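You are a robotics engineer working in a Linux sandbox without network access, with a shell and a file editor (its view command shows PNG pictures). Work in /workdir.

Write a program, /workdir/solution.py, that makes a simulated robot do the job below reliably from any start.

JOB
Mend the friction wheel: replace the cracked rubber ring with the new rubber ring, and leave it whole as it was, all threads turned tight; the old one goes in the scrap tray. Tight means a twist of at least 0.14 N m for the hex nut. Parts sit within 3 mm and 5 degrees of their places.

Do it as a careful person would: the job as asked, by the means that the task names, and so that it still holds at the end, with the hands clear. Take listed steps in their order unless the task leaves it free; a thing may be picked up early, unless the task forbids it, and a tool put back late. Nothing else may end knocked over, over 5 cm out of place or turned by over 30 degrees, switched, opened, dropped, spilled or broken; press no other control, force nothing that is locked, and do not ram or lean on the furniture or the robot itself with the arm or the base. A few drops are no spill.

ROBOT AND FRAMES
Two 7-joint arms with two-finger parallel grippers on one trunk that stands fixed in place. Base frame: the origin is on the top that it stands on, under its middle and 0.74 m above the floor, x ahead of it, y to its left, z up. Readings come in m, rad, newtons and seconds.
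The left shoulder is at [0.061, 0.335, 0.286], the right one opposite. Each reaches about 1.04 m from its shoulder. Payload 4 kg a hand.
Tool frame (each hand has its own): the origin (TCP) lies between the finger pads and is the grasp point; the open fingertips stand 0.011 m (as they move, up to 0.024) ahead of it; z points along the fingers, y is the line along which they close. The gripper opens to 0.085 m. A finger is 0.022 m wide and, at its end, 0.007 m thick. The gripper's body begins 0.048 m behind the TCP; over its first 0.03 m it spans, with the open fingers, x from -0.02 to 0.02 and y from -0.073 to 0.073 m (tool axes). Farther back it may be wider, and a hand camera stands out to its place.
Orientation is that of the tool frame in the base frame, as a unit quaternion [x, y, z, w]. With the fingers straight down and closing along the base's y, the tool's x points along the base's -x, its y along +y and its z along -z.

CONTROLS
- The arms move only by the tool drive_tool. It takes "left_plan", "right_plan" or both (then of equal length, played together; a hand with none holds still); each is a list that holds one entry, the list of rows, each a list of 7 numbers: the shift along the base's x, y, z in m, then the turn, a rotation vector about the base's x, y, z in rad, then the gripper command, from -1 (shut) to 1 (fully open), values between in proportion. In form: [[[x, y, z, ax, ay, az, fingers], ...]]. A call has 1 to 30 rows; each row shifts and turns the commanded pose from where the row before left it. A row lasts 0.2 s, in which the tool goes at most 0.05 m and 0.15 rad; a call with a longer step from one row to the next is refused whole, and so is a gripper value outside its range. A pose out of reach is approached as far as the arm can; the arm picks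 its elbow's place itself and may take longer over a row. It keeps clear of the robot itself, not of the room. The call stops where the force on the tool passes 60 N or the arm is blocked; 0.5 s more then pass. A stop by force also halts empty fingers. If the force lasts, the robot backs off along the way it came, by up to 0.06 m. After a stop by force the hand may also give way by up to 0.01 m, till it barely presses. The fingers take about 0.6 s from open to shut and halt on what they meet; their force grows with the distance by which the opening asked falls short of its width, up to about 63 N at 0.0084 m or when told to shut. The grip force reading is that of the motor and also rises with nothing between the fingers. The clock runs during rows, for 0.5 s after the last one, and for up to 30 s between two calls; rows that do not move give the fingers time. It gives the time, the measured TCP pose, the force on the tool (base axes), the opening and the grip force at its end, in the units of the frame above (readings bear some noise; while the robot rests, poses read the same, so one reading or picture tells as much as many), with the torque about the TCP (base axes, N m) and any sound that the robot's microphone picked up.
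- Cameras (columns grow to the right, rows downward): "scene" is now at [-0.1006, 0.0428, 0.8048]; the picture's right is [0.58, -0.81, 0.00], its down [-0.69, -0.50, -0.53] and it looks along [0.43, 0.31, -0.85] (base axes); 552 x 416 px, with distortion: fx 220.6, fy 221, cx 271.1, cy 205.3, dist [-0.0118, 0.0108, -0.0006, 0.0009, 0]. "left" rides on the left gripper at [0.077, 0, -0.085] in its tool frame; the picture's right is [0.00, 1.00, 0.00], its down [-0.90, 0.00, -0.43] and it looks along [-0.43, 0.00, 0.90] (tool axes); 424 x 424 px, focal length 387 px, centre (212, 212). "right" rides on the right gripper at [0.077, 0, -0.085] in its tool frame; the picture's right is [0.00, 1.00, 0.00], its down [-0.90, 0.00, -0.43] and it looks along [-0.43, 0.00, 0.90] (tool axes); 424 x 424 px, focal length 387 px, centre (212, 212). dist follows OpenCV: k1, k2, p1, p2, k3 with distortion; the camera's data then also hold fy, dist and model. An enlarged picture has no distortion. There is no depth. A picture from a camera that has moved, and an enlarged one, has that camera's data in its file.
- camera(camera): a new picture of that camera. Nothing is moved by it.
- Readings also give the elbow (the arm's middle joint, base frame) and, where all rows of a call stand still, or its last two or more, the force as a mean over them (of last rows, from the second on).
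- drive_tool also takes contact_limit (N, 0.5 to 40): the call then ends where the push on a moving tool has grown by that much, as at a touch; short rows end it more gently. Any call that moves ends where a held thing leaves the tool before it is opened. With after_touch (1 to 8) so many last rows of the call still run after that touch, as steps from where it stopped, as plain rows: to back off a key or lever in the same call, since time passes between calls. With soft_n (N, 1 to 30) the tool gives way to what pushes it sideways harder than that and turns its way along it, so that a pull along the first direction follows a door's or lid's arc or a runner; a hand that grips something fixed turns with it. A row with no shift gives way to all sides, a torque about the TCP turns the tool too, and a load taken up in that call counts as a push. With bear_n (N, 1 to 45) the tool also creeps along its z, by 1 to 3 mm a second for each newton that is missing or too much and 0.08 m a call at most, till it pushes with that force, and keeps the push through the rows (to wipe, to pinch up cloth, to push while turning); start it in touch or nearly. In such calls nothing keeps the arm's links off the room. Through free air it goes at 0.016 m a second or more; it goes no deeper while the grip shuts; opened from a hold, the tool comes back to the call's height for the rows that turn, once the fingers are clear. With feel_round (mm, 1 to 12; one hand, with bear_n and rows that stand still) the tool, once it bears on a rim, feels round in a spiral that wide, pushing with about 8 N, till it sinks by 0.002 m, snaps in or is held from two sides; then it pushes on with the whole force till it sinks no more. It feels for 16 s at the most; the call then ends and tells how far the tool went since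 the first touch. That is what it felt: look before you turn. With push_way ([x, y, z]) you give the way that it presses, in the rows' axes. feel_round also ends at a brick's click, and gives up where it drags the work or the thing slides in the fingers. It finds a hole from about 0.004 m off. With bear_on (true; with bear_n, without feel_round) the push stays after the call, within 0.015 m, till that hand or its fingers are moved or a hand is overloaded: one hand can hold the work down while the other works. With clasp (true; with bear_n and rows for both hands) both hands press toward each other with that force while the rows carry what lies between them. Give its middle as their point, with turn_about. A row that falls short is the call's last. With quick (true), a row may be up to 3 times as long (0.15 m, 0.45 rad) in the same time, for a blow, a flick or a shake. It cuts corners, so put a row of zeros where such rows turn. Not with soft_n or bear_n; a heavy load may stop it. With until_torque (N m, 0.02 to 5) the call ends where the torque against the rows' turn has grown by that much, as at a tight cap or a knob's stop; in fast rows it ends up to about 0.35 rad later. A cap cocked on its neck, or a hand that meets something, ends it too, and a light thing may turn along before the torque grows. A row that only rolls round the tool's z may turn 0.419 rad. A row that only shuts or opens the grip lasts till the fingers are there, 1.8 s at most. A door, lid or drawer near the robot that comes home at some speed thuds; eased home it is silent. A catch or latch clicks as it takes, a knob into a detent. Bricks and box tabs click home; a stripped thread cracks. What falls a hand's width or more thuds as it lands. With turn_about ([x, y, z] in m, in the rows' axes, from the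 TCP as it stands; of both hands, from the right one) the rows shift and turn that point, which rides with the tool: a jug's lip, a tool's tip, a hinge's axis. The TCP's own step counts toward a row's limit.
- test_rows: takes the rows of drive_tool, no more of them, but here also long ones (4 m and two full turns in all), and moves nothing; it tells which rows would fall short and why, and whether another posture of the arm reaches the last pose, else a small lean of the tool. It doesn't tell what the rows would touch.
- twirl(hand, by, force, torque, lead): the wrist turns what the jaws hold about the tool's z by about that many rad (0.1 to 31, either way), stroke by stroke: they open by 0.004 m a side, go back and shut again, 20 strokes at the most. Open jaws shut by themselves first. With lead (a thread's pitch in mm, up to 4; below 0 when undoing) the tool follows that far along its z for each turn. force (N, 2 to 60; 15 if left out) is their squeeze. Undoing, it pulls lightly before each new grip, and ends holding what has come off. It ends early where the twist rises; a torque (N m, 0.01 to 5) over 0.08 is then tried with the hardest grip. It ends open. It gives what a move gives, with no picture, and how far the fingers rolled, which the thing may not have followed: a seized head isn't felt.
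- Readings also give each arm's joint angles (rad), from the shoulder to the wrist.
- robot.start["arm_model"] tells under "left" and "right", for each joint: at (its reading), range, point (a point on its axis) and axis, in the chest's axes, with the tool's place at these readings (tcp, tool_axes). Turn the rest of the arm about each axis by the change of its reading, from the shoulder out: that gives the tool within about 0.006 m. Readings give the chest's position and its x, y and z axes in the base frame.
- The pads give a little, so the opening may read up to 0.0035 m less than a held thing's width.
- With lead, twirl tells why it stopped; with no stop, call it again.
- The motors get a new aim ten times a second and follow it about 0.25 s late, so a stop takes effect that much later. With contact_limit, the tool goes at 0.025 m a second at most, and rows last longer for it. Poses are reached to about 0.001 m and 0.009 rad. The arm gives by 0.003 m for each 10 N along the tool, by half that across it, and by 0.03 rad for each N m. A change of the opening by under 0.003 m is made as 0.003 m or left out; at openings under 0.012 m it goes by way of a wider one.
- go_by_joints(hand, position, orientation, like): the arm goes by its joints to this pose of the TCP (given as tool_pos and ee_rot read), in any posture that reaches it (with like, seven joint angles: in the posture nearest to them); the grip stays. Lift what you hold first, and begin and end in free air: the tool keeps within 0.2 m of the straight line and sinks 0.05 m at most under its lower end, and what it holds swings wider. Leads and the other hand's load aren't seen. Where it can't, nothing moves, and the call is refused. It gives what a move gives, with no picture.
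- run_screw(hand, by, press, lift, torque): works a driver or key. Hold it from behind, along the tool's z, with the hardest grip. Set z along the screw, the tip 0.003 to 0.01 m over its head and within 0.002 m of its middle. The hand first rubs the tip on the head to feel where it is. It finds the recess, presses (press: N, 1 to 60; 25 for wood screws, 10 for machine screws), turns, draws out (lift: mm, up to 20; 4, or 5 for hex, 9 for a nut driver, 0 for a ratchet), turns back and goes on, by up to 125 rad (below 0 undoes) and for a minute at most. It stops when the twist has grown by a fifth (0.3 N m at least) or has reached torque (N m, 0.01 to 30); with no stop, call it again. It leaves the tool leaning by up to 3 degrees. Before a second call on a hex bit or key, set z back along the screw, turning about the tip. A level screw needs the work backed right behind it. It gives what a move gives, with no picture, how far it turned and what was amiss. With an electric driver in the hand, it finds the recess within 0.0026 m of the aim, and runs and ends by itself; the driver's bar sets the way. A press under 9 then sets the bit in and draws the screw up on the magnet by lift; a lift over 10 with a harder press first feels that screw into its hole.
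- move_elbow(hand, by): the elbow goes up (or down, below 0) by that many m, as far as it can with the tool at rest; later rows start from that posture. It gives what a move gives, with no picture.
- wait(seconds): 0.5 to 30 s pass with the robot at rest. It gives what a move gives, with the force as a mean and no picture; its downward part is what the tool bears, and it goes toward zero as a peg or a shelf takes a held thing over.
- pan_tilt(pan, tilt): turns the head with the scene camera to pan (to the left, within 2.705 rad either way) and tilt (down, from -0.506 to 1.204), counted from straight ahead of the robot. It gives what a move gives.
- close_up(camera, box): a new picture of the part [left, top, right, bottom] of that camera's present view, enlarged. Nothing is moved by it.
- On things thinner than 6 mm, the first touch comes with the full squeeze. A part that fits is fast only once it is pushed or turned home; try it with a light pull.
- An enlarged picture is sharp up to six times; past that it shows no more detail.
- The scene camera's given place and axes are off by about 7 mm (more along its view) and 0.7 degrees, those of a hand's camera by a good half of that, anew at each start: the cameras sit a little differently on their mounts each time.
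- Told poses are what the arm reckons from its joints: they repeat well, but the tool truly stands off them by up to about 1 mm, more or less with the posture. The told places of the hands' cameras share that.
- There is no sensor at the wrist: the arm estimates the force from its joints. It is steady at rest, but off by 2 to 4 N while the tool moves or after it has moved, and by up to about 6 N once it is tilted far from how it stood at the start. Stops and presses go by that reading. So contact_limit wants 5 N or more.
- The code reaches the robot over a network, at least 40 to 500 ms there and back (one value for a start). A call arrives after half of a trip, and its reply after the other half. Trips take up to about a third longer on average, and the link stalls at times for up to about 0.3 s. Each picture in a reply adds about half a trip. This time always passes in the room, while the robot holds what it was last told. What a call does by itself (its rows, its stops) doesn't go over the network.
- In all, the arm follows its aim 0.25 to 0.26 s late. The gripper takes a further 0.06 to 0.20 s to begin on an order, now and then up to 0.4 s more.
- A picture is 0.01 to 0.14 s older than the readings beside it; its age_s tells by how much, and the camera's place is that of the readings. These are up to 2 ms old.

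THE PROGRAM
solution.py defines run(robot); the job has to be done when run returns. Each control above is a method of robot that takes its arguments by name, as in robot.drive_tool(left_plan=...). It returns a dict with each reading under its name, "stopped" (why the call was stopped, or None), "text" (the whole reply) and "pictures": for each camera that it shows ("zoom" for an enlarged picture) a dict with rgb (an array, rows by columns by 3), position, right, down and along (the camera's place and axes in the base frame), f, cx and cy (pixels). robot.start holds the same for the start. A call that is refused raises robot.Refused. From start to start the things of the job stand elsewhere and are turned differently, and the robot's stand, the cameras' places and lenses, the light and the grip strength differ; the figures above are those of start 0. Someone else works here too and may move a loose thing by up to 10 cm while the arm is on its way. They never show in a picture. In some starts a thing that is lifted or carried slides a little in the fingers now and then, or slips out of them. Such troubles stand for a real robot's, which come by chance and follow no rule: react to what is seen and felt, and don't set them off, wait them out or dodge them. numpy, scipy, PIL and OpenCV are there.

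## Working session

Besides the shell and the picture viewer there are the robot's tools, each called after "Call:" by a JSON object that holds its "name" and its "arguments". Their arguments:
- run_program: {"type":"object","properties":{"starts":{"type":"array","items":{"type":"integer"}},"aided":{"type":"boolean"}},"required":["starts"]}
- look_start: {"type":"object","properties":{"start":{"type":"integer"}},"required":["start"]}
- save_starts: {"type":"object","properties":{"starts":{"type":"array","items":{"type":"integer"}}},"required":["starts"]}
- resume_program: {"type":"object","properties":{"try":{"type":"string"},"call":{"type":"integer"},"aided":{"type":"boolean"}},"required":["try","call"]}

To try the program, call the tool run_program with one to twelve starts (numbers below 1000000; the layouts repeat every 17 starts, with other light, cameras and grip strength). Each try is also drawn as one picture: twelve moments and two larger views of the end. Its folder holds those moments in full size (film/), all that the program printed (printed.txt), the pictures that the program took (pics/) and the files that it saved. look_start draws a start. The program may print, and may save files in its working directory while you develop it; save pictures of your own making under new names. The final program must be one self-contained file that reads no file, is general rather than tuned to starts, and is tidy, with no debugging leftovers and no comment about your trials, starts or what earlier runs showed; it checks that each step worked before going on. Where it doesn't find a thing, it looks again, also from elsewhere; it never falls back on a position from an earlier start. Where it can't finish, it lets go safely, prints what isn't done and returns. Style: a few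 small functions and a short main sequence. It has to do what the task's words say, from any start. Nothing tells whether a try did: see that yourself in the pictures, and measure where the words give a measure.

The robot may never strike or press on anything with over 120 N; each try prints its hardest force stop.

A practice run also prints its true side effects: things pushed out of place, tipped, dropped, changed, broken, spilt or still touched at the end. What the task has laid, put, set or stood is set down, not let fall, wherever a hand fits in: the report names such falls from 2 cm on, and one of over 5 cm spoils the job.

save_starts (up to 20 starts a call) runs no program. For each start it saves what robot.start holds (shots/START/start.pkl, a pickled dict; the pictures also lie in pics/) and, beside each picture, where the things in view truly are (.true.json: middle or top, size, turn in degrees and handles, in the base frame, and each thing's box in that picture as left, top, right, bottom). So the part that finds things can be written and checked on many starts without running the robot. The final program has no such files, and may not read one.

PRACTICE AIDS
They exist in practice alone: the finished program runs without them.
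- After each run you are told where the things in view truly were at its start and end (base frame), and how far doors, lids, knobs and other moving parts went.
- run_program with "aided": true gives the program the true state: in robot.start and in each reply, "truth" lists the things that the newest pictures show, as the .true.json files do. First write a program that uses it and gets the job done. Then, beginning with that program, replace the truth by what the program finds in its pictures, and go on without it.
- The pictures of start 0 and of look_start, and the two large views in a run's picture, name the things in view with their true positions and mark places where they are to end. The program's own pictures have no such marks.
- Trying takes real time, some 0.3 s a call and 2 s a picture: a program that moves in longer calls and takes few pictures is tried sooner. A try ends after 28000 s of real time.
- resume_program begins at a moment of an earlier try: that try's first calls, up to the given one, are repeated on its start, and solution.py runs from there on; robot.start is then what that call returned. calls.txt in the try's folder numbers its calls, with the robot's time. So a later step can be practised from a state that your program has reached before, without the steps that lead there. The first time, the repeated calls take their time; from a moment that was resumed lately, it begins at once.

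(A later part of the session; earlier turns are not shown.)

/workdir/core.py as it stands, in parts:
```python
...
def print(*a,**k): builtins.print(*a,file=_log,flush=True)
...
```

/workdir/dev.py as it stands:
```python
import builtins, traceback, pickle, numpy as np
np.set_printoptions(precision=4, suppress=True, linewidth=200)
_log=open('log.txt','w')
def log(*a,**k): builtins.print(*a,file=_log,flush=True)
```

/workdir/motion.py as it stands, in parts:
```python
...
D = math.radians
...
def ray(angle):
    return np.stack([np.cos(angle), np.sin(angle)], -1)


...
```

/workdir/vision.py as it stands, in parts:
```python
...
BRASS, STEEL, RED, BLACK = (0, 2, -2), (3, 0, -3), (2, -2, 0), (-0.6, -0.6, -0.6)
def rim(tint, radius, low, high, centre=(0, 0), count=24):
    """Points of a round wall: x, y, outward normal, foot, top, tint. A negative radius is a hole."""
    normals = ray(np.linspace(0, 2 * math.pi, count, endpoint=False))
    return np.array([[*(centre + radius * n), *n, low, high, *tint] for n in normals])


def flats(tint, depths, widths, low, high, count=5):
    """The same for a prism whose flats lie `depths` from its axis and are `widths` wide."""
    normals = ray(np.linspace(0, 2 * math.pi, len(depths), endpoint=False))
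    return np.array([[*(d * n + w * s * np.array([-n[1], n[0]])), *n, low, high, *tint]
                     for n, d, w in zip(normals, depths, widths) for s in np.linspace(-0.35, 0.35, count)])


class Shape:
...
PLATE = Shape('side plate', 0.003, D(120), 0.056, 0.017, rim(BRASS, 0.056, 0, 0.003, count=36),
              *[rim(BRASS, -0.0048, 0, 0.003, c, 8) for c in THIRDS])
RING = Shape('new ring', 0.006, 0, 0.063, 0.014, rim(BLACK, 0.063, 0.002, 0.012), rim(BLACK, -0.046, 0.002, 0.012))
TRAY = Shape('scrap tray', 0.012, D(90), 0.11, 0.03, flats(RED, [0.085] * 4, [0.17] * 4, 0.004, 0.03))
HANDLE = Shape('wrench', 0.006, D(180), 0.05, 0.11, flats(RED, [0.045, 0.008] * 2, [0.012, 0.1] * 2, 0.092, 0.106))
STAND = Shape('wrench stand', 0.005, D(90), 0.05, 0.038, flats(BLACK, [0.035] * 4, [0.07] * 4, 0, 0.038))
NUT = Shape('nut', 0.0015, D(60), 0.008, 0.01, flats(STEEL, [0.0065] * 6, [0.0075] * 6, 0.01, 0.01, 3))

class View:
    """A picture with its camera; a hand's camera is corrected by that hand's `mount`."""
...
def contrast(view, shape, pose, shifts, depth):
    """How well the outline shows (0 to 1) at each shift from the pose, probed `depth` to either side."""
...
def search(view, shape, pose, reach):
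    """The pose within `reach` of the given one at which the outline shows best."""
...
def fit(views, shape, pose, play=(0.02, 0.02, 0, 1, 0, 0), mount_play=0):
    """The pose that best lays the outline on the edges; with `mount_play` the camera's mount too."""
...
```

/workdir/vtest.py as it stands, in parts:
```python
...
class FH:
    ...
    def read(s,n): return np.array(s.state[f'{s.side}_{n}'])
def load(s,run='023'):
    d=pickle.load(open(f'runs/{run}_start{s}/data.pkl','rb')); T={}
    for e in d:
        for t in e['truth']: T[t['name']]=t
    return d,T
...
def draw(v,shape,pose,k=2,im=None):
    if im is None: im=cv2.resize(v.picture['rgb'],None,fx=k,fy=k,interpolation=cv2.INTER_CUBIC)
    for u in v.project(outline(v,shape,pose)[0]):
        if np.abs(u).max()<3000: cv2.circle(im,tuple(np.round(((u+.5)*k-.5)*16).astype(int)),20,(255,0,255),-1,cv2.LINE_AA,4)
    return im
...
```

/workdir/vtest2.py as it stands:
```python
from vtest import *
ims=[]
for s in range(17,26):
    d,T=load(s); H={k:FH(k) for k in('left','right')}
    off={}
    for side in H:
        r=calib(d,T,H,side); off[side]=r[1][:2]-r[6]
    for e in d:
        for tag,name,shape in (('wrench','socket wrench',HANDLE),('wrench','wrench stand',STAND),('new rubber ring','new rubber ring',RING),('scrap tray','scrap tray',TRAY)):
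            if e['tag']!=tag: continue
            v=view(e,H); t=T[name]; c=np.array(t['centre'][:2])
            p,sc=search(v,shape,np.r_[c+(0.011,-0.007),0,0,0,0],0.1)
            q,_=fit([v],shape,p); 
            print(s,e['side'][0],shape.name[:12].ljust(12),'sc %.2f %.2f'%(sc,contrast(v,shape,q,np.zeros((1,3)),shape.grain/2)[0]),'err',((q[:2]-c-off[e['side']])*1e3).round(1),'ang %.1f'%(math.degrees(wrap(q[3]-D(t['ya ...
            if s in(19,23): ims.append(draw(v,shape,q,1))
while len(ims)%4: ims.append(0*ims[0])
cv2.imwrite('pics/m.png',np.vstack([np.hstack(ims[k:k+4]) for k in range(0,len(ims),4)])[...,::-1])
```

View /workdir/pics/m.png

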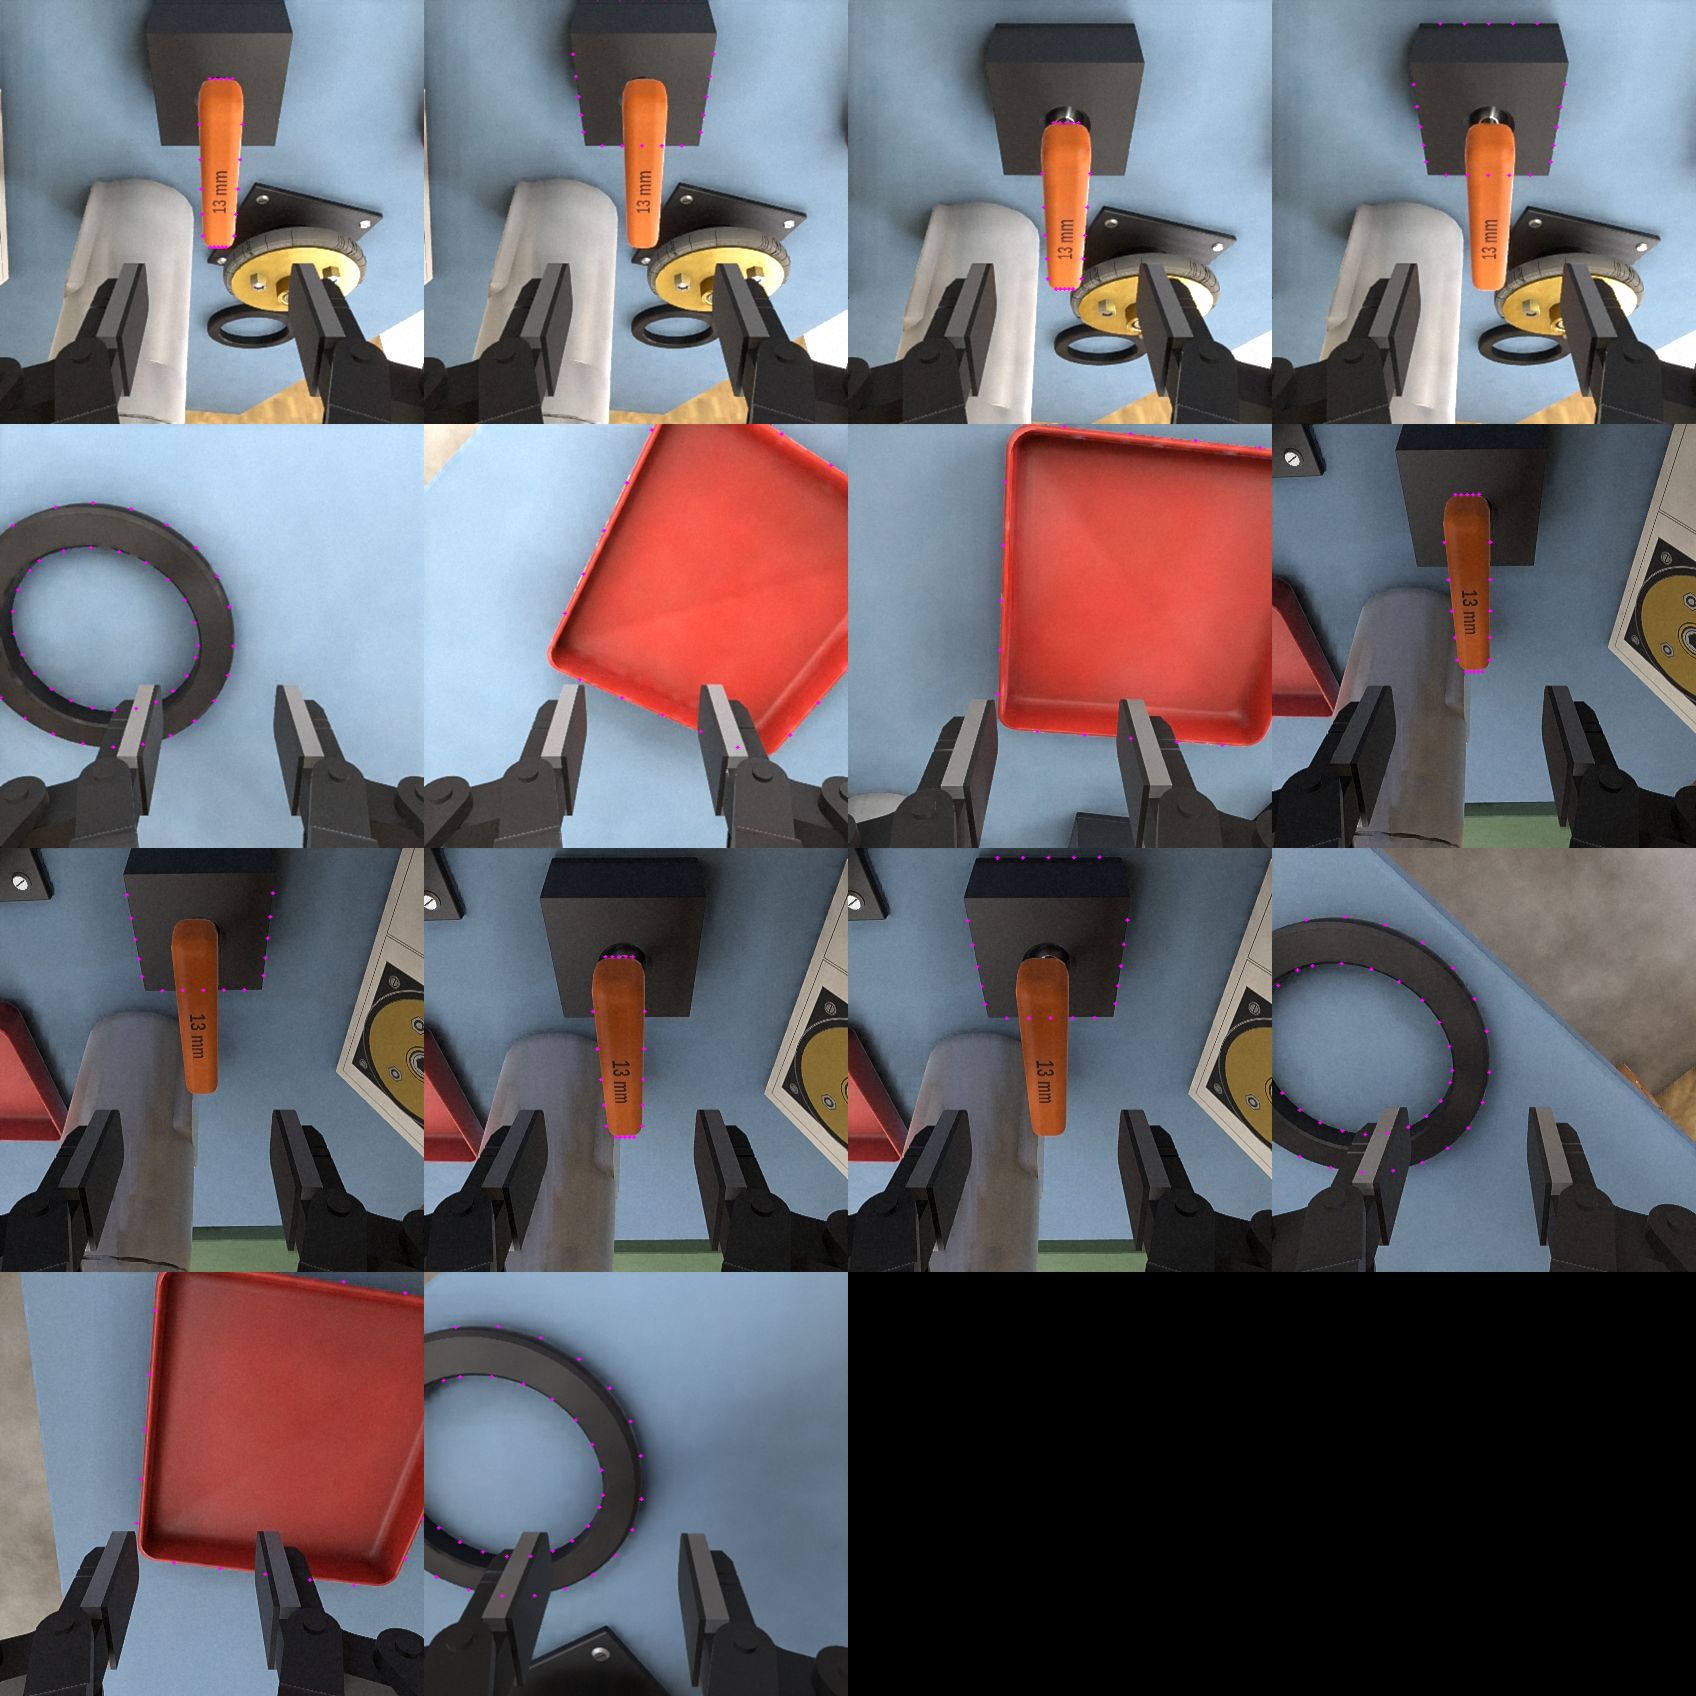

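```bash
cd /workdir && sed -i 's/\[0.012, 0.1\] \* 2, 0.092, 0.106/[0.012, 0.1] * 2, 0.093, 0.107/' vision.py && cat > vtest3.py <<'E'
from vtest import *
import glob,json
def wide(view,shape):
    xs,ys=np.arange(-0.1,0.46,shape.grain),np.arange(-0.8,0.8,shape.grain)
    shifts=np.array([(x,y,0) for x in xs for y in ys]); count=max(1,round(shape.period/D(12)))
    sc=np.array([np.concatenate([contrast(view,shape,np.r_[0,0,0,k/count*shape.period,0,0],shifts[i:i+30000],shape.grain) for i in range(0,len(shifts),30000)]) for k in range(count)]).max(0)
    return shifts[:,:2],sc
DISC=Shape('wheel',0.008,0,0.07,0.066,rim(BRASS,0.056,0.048,0.05))
TR={}
for i in range(17):
    T={}
    for f in glob.glob(f'shots/{i}/pics/*.true.json'):
        j=json.load(open(f)); j=j if isinstance(j,list) else j.get('things',j)
        for t in j: T[t['name']]=t
    if i<=8: T.update(load(17+i)[1])
    pics=[('st',pickle.load(open(f'shots/{i}/start.pkl','rb'))['pictures']['scene'])]
    if i<=8: pics+=[('pk',e['pic']) for e in load(17+i)[0] if e['tag']=='scene']
    for tag,p in pics:
        v=View(p); out=f'{i:2d} {tag} '
        for name,shape in (('side plate',DISC),('new rubber ring',RING),('scrap tray',TRAY),('socket wrench',HANDLE)):
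            xy,sc=wide(v,shape)
            if name in T:
                c=np.array(T[name]['centre'][:2]); near=np.linalg.norm(xy-c,axis=1)<0.05
                k=np.where(near,sc,-1).argmax(); f=np.where(~near,sc,-1).argmax()
                out+=f'| {sc[k]:.2f} {np.linalg.norm(xy[k]-c)*1e3:2.0f} / {sc[f]:.2f} {xy[f,0]:5.2f},{xy[f,1]:5.2f} '
            else: f=sc.argmax(); out+=f'|  ?      / {sc[f]:.2f} {xy[f,0]:5.2f},{xy[f,1]:5.2f} '
        print(out)
E
time python3 vtest3.py
```

```text
 0 st | 0.69  9 / 0.27  0.24,-0.46 | 0.76 14 / 0.31  0.19, 0.26 | 0.35 30 / 0.21  0.21, 0.56 | 0.21 25 / 0.63  0.15, 0.60 
 0 pk | 0.57 12 / 0.24  0.45,-0.29 | 0.75 13 / 0.31  0.18, 0.27 | 0.45 21 / 0.32  0.27, 0.56 | 0.12 43 / 0.57  0.27, 0.56 
 1 st | 0.78  7 / 0.28  0.01, 0.53 | 0.41 10 / 0.31  0.31,-0.05 | 0.94 15 / 0.38  0.28,-0.02 | 0.75  8 / 0.65  0.28,-0.12 
 1 pk | 0.73 15 / 0.27  0.36, 0.48 | 0.50 15 / 0.34  0.31,-0.04 | 0.93 15 / 0.37  0.28,-0.02 | 0.72 14 / 0.65  0.28,-0.12 
 2 st | 0.79  4 / 0.29  0.35, 0.41 | 0.53  2 / 0.32  0.33,-0.09 | 0.94  8 / 0.36  0.31,-0.12 | 0.75  5 / 0.66  0.32,-0.07 
 2 pk | 0.74  9 / 0.25 -0.05,-0.15 | 0.51 10 / 0.34  0.19,-0.33 | 0.94  8 / 0.39  0.22,-0.10 | 0.68  7 / 0.64  0.31,-0.07 
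 3 st | 0.73  4 / 0.31  0.33, 0.42 | 0.21  2 / 0.33  0.19,-0.31 | 0.95  6 / 0.39  0.26, 0.04 | 0.73  6 / 0.71  0.31,-0.00 
 3 pk | 0.76  9 / 0.27 -0.03,-0.30 | 0.41  4 / 0.30  0.19,-0.32 | 0.94  6 / 0.37  0.26, 0.04 | 0.81  6 / 0.66  0.30, 0.05 
 4 st | 0.75  6 / 0.32 -0.07,-0.18 | 0.51  6 / 0.29  0.34, 0.01 | 0.94  7 / 0.38  0.31,-0.07 | 0.70  0 / 0.64  0.34,-0.04 
 4 pk | 0.75 28 / 0.33 -0.06,-0.14 | 0.50 25 / 0.30  0.34, 0.04 | 0.94 22 / 0.41  0.31, 0.04 | 0.71 25 / 0.70  0.33,-0.02 
 5 st | 0.80 14 / 0.26  0.28, 0.41 | 0.32 33 / 0.33  0.18,-0.31 | 0.93  8 / 0.39  0.20,-0.01 | 0.76 15 / 0.72  0.27, 0.03 
 5 pk | 0.79  9 / 0.25  0.44,-0.65 | 0.76 21 / 0.34  0.18,-0.31 | 0.93  9 / 0.38  0.25, 0.05 | 0.74 11 / 0.67  0.28, 0.04 
 6 st | 0.66 15 / 0.36  0.42,-0.35 | 0.75 16 / 0.33  0.28, 0.39 | 0.81  6 / 0.33  0.28, 0.35 | 0.70 10 / 0.75  0.24, 0.39 
 6 pk | 0.58 12 / 0.31  0.27,-0.60 | 0.75 10 / 0.34  0.28, 0.37 | 0.82 18 / 0.43  0.24, 0.29 | 0.75 12 / 0.66  0.24, 0.37 
 7 st | 0.79  4 / 0.28 -0.06,-0.22 | 0.76  7 / 0.32  0.23, 0.08 | 0.93  9 / 0.39  0.14, 0.06 | 0.78  6 / 0.68  0.22,-0.00 
 7 pk | 0.76 11 / 0.29  0.45,-0.62 | 0.52 11 / 0.33  0.24, 0.06 | 0.90 20 / 0.39  0.19, 0.00 | 0.76 14 / 0.67  0.21, 0.10 
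 8 st | 0.76 14 / 0.29 -0.01, 0.42 | 0.79 27 / 0.39  0.18,-0.31 | 0.92 18 / 0.41  0.20,-0.13 | 0.73 17 / 0.66  0.28,-0.16 
 8 pk | 0.73  9 / 0.26 -0.06,-0.17 | 0.80  9 / 0.31  0.19,-0.31 | 0.92 12 / 0.39  0.28,-0.08 | 0.67 13 / 0.65  0.30,-0.16 
 9 st | 0.82  9 / 0.31 -0.01, 0.46 | 0.82  9 / 0.32  0.25,-0.01 | 0.95 10 / 0.39  0.20,-0.08 |  ?      / 0.74  0.09,-0.19 
10 st | 0.86  6 / 0.55  0.41,-0.06 | 0.84 10 / 0.47  0.44,-0.06 |  ?      / 0.96  0.08,-0.18 | 0.74  7 / 0.61  0.03,-0.23 
11 st | 0.75  9 / 0.27 -0.01, 0.41 | 0.26 12 / 0.33  0.19,-0.31 | 0.94  2 / 0.38  0.25,-0.09 |  ?      / 0.74  0.07,-0.12 
12 st | 0.82  6 / 0.27 -0.05,-0.13 | 0.81  8 / 0.30  0.18,-0.22 | 0.95  4 / 0.41  0.24, 0.03 |  ?      / 0.79  0.07,-0.12 
13 st | 0.84 10 / 0.48  0.37, 0.14 | 0.83 11 / 0.36  0.40, 0.14 |  ?      / 0.95  0.04,-0.15 | 0.77 13 / 0.64  0.00,-0.21 
14 st | 0.77  6 / 0.29  0.45,-0.58 | 0.80  9 / 0.32  0.32, 0.12 | 0.93  4 / 0.38  0.24, 0.08 |  ?      / 0.76  0.11,-0.07 
15 st | 0.78 12 / 0.32  0.31, 0.47 | 0.81 16 / 0.33 -0.10,-0.34 |  ?      / 0.88  0.19, 0.05 |  ?      / 0.73  0.09,-0.17 
16 st | 0.73  6 / 0.27 -0.08,-0.24 | 0.72  6 / 0.32  0.34, 0.07 | 0.92 14 / 0.44  0.22, 0.04 | 0.70 11 / 0.63  0.33, 0.06 
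real	0m26.937s
user	0m26.022s
sys	0m3.288s
```

```bash
cd /workdir && cat runs/018_start12/solution.py | sed -n 1,75p | cut -c1-220; echo ------; cat runs/021_start12/solution.py | cut -c1-220
```

```text
import sys; sys.path.insert(0,'/workdir')
from core import *
ALL=('hex nut','side plate','cracked rubber ring','new rubber ring')
def stroke(H,p,yaw,way,S=0.009,O=0.019):
    p1=p+[0,0,way*0.00125/6]
    return [dict(width=S),dict(point=p1,yaw=yaw+way*D(30)),{},dict(width=O),dict(yaw=yaw-way*D(30)),{}],p1
def run(robot):
    W=np.array([0.2,-0.22]); L=Hand(robot,'left'); R=Hand(robot,'right')
    try: job(robot,W,L,R)
    except Trouble as e: print('TROUBLE',e)
def job(robot,W,L,R):
    L.quiet=R.quiet=True
    L.go(dict(point=[0.35,0.3,0.3],yaw=0))
    R.go(dict(point=[0.3,-0.15,0.25],yaw=D(69)))
    S=np.array([0.074,-0.117])
    R.reach(point=at(S,0.16),lean=D(25),width=0.04); R.reach(point=at(S,0.097))
    R.go(dict(width=0),{},{}); R.sync()
    R.tip=R.rot.inv().apply(at(S,0.006)-R.pos)
    R.go(dict(point=at(S,0.08)),step=0.01)
    for az in (60,-60,180):
        n=W+0.035*ray(D(az))
        R.go(dict(point=at(n,0.08),yaw=D(0)),{}); R.reach(point=at(n,0.064),lean=D(25))
        R.go(dict(point=at(n,0.049)),step=0.003,contact_limit=7,tag='down')
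        R.go(dict(yaw=D(80)),{},turn=0.07,bear_n=8,push_way=[0,0,-1],tag='turn')
        R.go(dict(point=at(n,0.08)),step=0.01); R.snap(('hex nut',))
    R.go(dict(point=at(S,0.08),yaw=D(69)),{}); R.reach(point=at(S,0.042),lean=D(25))
    R.go(dict(point=at(S,0.003)),step=0.004,contact_limit=7,tag='stand')
    R.go(dict(width=0.04),{}); R.tip=np.zeros(3); R.go(dict(point=at(S,0.18)))
    R.go(dict(point=[0.3,-0.2,0.28],lean=0),dict(point=[0.3,-0.62,0.33],yaw=0))
    H=L; H.tip=np.array([0,0,0.0245])
    H.go(dict(point=at(W,0.12),yaw=0))
    for i,(az,yaw) in enumerate(((60,60),(-60,-60),(180,0))):
        n=W+0.035*ray(D(az)); yaw=D(yaw); p=at(n,0.0515)
        H.reach(point=at(n,0.07),yaw=yaw,lean=0,width=0.019);H.go(dict(point=p),{},step=0.01)
        H.go(dict(width=0.009),dict(yaw=yaw+D(30)),{},tag='first'); H.go(dict(width=0.019),dict(yaw=yaw-D(30)),{})
        t0=H.state['clock']; H.quiet=True
        for k in range(11):
            H.sync(); legs=[dict(point=p,yaw=yaw-D(30),lean=0)]
            for j in range(3): l,p=stroke(H,p,yaw,1); legs+=l
            H.quiet=k%5>0
            H.go(*legs[:-3 if k==10 else None],turn=0.36,quick=True)
        print('time',H.state['clock']-t0); H.quiet=False
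        for k in range(6):
            held=H.go(dict(point=p+[0,0,0.006]),step=0.002,contact_limit=7,tag='pull%d'%k)
            H.snap(('hex nut',))
            if not held: break
            H.go(dict(point=p),{},*l[3:]); l,p=stroke(H,p,yaw,1); H.go(*l[:3],turn=0.36,quick=True)
        H.quiet=True
        H.go(dict(point=at(n,0.08)))
        spot=np.array([0.36-0.045*i,-0.11])
        H.go(dict(point=at(spot,0.08),yaw=0)); H.reach(point=at(spot,0.01))
        H.go(dict(point=at(spot,-0.004)),step=0.003,contact_limit=7,tag='set')
        H.go(dict(width=0.03),{},dict(point=at(spot,0.08))); H.snap(('hex nut',))
    H.quiet=False
    H.reach(point=at(W,0.075),yaw=0,width=0.045); H.snap(ALL)
    H.go(dict(point=at(W,0.052)),{},step=0.01)
    H.go(dict(width=0.02),{},{}); H.snap()
    H.go(dict(point=at(W,0.085)),step=0.004,contact_limit=15); H.snap(ALL)
    spot=np.array([0.345,-0.24])
    H.go(dict(point=at(spot,0.085)),dict(point=at(spot,0.012)),{}); H.go(dict(point=at(spot,-0.004)),step=0.003,contact_limit=7,tag='set')
    H.go(dict(width=0.05),{},dict(point=at(spot,0.10),width=0.085)); H.snap(ALL)
    H.go(dict(point=at(W,0.10))); H.snap(ALL)
    H.go(dict(point=at(W+[0.045,0],0.07),lean=0.6)); H.snap()
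    H.go(dict(point=at(W,0.10),lean=0))
------
import sys; sys.path.insert(0,'/workdir')
from core import *
NUT=('hex nut',)
def stroke(H,p,yaw,way,S=0.009,O=0.019):
    p1=p+[0,0,way*0.00125/6]
    return [dict(width=S),dict(point=p1,yaw=yaw+way*D(30)),{},dict(width=O),dict(yaw=yaw-way*D(30)),{}],p1
def run(robot):
    W=np.array([0.2,-0.22]); L=Hand(robot,'left'); R=Hand(robot,'right')
    try: job(robot,W,L,R)
    except Trouble as e: print('TROUBLE',e)
def job(robot,W,H,R):
    F=np.array([0,0,0.0245])
    for (az,yaw,spot,off) in ((60,60,(0.359,-0.11),(0,0)),(-60,-60,(0.315,-0.109),(0.0012,0)),(180,0,(0.27,-0.11),(0,0.002))):
        H.tip=F; H.quiet=True; yaw=D(yaw); n=W+0.035*ray(D(az))+off
        H.go(dict(point=at(spot,0.08),yaw=0,width=0.024)); H.reach(point=at(spot,0.02),lean=0)
        H.go(dict(point=at(spot,0.002)),{},step=0.01); H.go(dict(width=0.009),{}); H.sync()
        H.tip=H.rot.inv().apply(at(spot,0)-H.pos); print('tip',H.tip)
        H.go(dict(point=at(spot,0.08)),dict(point=at(n,0.08),yaw=yaw+D(30))); H.reach(point=at(n,0.063),lean=0,yaw=yaw+D(30)); H.snap(NUT); H.quiet=False
        H.go(dict(point=at(n,0.05)),step=0.002,contact_limit=6,tag='touch'); H.snap(NUT)
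        H.go({},dict(yaw=yaw-D(30)),{},bear_n=5,turn=0.13,tag='bear'); H.snap(NUT)
        p=H.real; p[:2]=n
        held=H.go(dict(point=p+[0,0,0.006]),step=0.002,contact_limit=7,tag='pull'); H.snap(NUT)
        if not held:
            H.go(dict(point=at(n,0.05)),step=0.002,contact_limit=6,tag='touch')
        H.go(dict(width=0.019),dict(yaw=yaw+D(30)),{}); H.snap(NUT)
        for k in range(3):
            H.sync(); H.go(dict(point=p,lean=0,yaw=yaw+D(30)),dict(width=0.009),{})
            H.go({},dict(yaw=yaw-D(30)),{},bear_n=5,turn=0.13,tag='bear'); p[2]=H.real[2]
            held=H.go(dict(point=H.real+[0,0,0.006]),step=0.002,contact_limit=7,tag='pull'); H.snap(NUT)
            if not held: H.go(dict(point=at(n,0.05)),step=0.002,contact_limit=6,tag='touch')
            H.go(dict(width=0.019),dict(yaw=yaw+D(30)),{})
        if az==60:
            for k in range(40):
                H.sync(); l,p=stroke(H,p,yaw,-1); p[2]=max(p[2],0.0495); H.quiet=k<28
                H.go(dict(point=p,yaw=yaw+D(30),lean=0),*l[:3],turn=0.36,quick=True,tag='s%d'%k); w=H.read('gripper_width')
                if k>27: H.snap(NUT)
                H.quiet=True; H.go(*l[3:],turn=0.36,quick=True)
                if w>0.0136: break
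        H.go(dict(point=at(n,0.09)))
```

```bash
cd /workdir && python3 - <<'E'
s=open('vision.py').read()
s=s.replace('''def flats(tint, depths, widths, low, high, count=5):
    """The same for a prism whose flats lie `depths` from its axis and are `widths` wide."""
    normals = ray(np.linspace(0, 2 * math.pi, len(depths), endpoint=False))
    return np.array([[*(d * n + w * s * np.array([-n[1], n[0]])), *n, low, high, *tint]
                     for n, d, w in zip(normals, depths, widths) for s in np.linspace(-0.35, 0.35, count)])
''','''def flats(tint, sides, low, high):
    """The same for a prism; a side is its distance from the axis, its width and its number of points."""
    normals = ray(np.linspace(0, 2 * math.pi, len(sides), endpoint=False))
    return np.array([[*(depth * n + width * s * np.array([-n[1], n[0]])), *n, low, high, *tint]
                     for n, (depth, width, count) in zip(normals, sides) for s in np.linspace(-0.35, 0.35, count)])
''')
s=s.replace("flats(RED, [0.085] * 4, [0.17] * 4, 0.004, 0.03)","flats(RED, [(0.085, 0.17, 5)] * 4, 0.004, 0.03)")
s=s.replace("flats(RED, [0.045, 0.008] * 2, [0.012, 0.1] * 2, 0.093, 0.107)","*[flats(tint, [(0.045, 0.01, 2), (0.008, 0.1, 5)] * 2, 0.093, 0.107) for tint in (RED, BRASS)]")
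s=s.replace("flats(BLACK, [0.035] * 4, [0.07] * 4, 0, 0.038)","flats(BLACK, [(0.035, 0.07, 5)] * 4, 0, 0.038)")
s=s.replace("flats(STEEL, [0.0065] * 6, [0.0075] * 6, 0.01, 0.01, 3)","flats(STEEL, [(0.0065, 0.0075, 3)] * 6, 0.01, 0.01)")
open('vision.py','w').write(s)
E
python3 vtest3.py | cut -d'|' -f1,5 | paste - - ; python3 vtest2.py | grep 'wrench  '
cat > vtest4.py <<'E'
from vtest import *
import json,glob
from PIL import Image
def pv(f):
    p={k:np.array(v) if isinstance(v,list) else v for k,v in json.load(open(f[:-4]+'.json')).items()}; p['rgb']=np.array(Image.open(f).convert('RGB')); return View(p)
OLD=Shape('old',0.006,0,0.063,0.014,rim(STEEL,0.063,0.002,0.012),rim(STEEL,-0.046,0.002,0.012))
SCR=Shape('scr',0.006,0,0.063,0.014,rim((-2,2,0),0.063,0.002,0.012),rim((-2,2,0),-0.046,0.002,0.012))
ims=[]
for f,sh,c,z,r in (('018_start12/pics/108_left.png',NUT,(0.315,-0.11),0,0.1),('018_start12/pics/161_left.png',NUT,(0.27,-0.11),0,0.02),('018_start12/pics/209_left.png',NUT,(0.225,-0.11),0,0.02),('018_start12/pics/221_left.png',PLATE,(0.33,-0.22),0,0.1),
   ('020_start12/pics/243_left.png',SCR,(0.288,0.053),0.004,0.03),('020_start12/pics/267_left.png',RING,(0.2,-0.22),0.033,0.03),('020_start12/pics/258_left.png',RING,(0.3,-0.4),0.03,0.06),('018_start12/pics/216_left.png',PLATE,(0.2,-0.22),0.075,0.03)):
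    v=pv('runs/'+f); p,sc=search(v,sh,np.r_[c,z,0,0,0],r); q,_=fit([v],sh,p)
    print(f,'%.2f %.2f'%(sc,contrast(v,sh,q,np.zeros((1,3)),sh.grain/2)[0]),q[:3],math.degrees(q[3])); ims.append(draw(v,sh,q,1))
cv2.imwrite('pics/m.png',np.vstack([np.hstack(ims[k:k+4]) for k in range(0,len(ims),4)])[...,::-1])
E
python3 vtest4.py
```

```text
 0 st | 0.14 17 / 0.36  0.15, 0.60 	 0 pk | 0.14 35 / 0.37  0.33,-0.39 
 1 st | 0.70  8 / 0.50 -0.00, 0.45 	 1 pk | 0.68 14 / 0.46 -0.05, 0.47 
 2 st | 0.70  5 / 0.46  0.30,-0.01 	 2 pk | 0.68  7 / 0.42  0.31,-0.07 
 3 st | 0.71  6 / 0.48  0.29, 0.05 	 3 pk | 0.78  6 / 0.45  0.30, 0.05 
 4 st | 0.65  0 / 0.44  0.34,-0.04 	 4 pk | 0.66 19 / 0.48  0.33, 0.03 
 5 st | 0.72 15 / 0.49  0.27, 0.03 	 5 pk | 0.69 11 / 0.47  0.29,-0.01 
 6 st | 0.66 10 / 0.43  0.24, 0.39 	 6 pk | 0.70 12 / 0.43  0.25,-0.52 
 7 st | 0.74  6 / 0.48  0.22,-0.00 	 7 pk | 0.73 14 / 0.47  0.22,-0.01 
 8 st | 0.67 17 / 0.46  0.29,-0.16 	 8 pk | 0.63 13 / 0.41  0.30,-0.16 
 9 st |  ?      / 0.72  0.09,-0.19 	10 st | 0.75  7 / 0.43  0.09,-0.22 
11 st |  ?      / 0.68  0.07,-0.12 	12 st |  ?      / 0.74  0.07,-0.12 
13 st | 0.75 13 / 0.46  0.19,-0.58 	14 st |  ?      / 0.73  0.11,-0.07 
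15 st |  ?      / 0.73  0.09,-0.17 	16 st | 0.65 11 / 0.42  0.33, 0.05 
17 l wrench       sc 0.88 0.86 err [ 0.2 -0.2] ang 0.1
17 l wrench       sc 0.87 0.87 err [0.  0.2] ang 0.1
18 r wrench       sc 0.89 0.86 err [ 0.  -0.2] ang 0.2
18 r wrench       sc 0.88 0.86 err [ 0.2 -0.9] ang 0.3
19 r wrench       sc 0.83 0.78 err [ 0.4 -1.6] ang -0.3
19 r wrench       sc 0.82 0.78 err [ 0.6 -1.3] ang -0.1
20 r wrench       sc 0.90 0.89 err [ 0.1 -1.2] ang 0.3
20 r wrench       sc 0.89 0.89 err [ 0.  -1.5] ang 0.3
21 r wrench       sc 0.89 0.87 err [ 0.4 -1.1] ang -0.7
21 r wrench       sc 0.88 0.88 err [ 0.3 -0.9] ang -0.7
22 r wrench       sc 0.84 0.76 err [0.6 0.1] ang 0.8
22 r wrench       sc 0.82 0.75 err [ 0.4 -0. ] ang 0.7
23 l wrench       sc 0.85 0.80 err [-0.2  1.2] ang 0.0
23 l wrench       sc 0.85 0.80 err [-0.2  1. ] ang 0.1
24 r wrench       sc 0.89 0.90 err [-0.1 -0.8] ang -0.1
24 r wrench       sc 0.87 0.88 err [-0.2 -1. ] ang -0.1
25 r wrench       sc 0.86 0.85 err [ 0.4 -0.5] ang -0.3
25 r wrench       sc 0.82 0.78 err [ 0.6 -0.3] ang -0.3
018_start12/pics/108_left.png 0.82 0.69 [ 0.3595 -0.1094  0.    ] 28.78159256200306
018_start12/pics/161_left.png 0.02 0.01 [ 0.2503 -0.1105  0.    ] 17.61833345812351
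018_start12/pics/209_left.png 0.02 0.01 [ 0.2174 -0.1213  0.    ] 16.512002989313125
018_start12/pics/221_left.png 0.86 0.84 [ 0.3452 -0.2402  0.    ] 59.34968616637932
020_start12/pics/243_left.png 0.83 0.77 [0.2903 0.052  0.004 ] 10.372814831613185
020_start12/pics/267_left.png 0.68 0.71 [ 0.2002 -0.2197  0.033 ] -11.709796419212747
020_start12/pics/258_left.png 0.31 0.23 [ 0.2605 -0.4309  0.03  ] 36.99102007226784
018_start12/pics/216_left.png 0.54 0.36 [ 0.1975 -0.2215  0.075 ] 57.829929227247796
```

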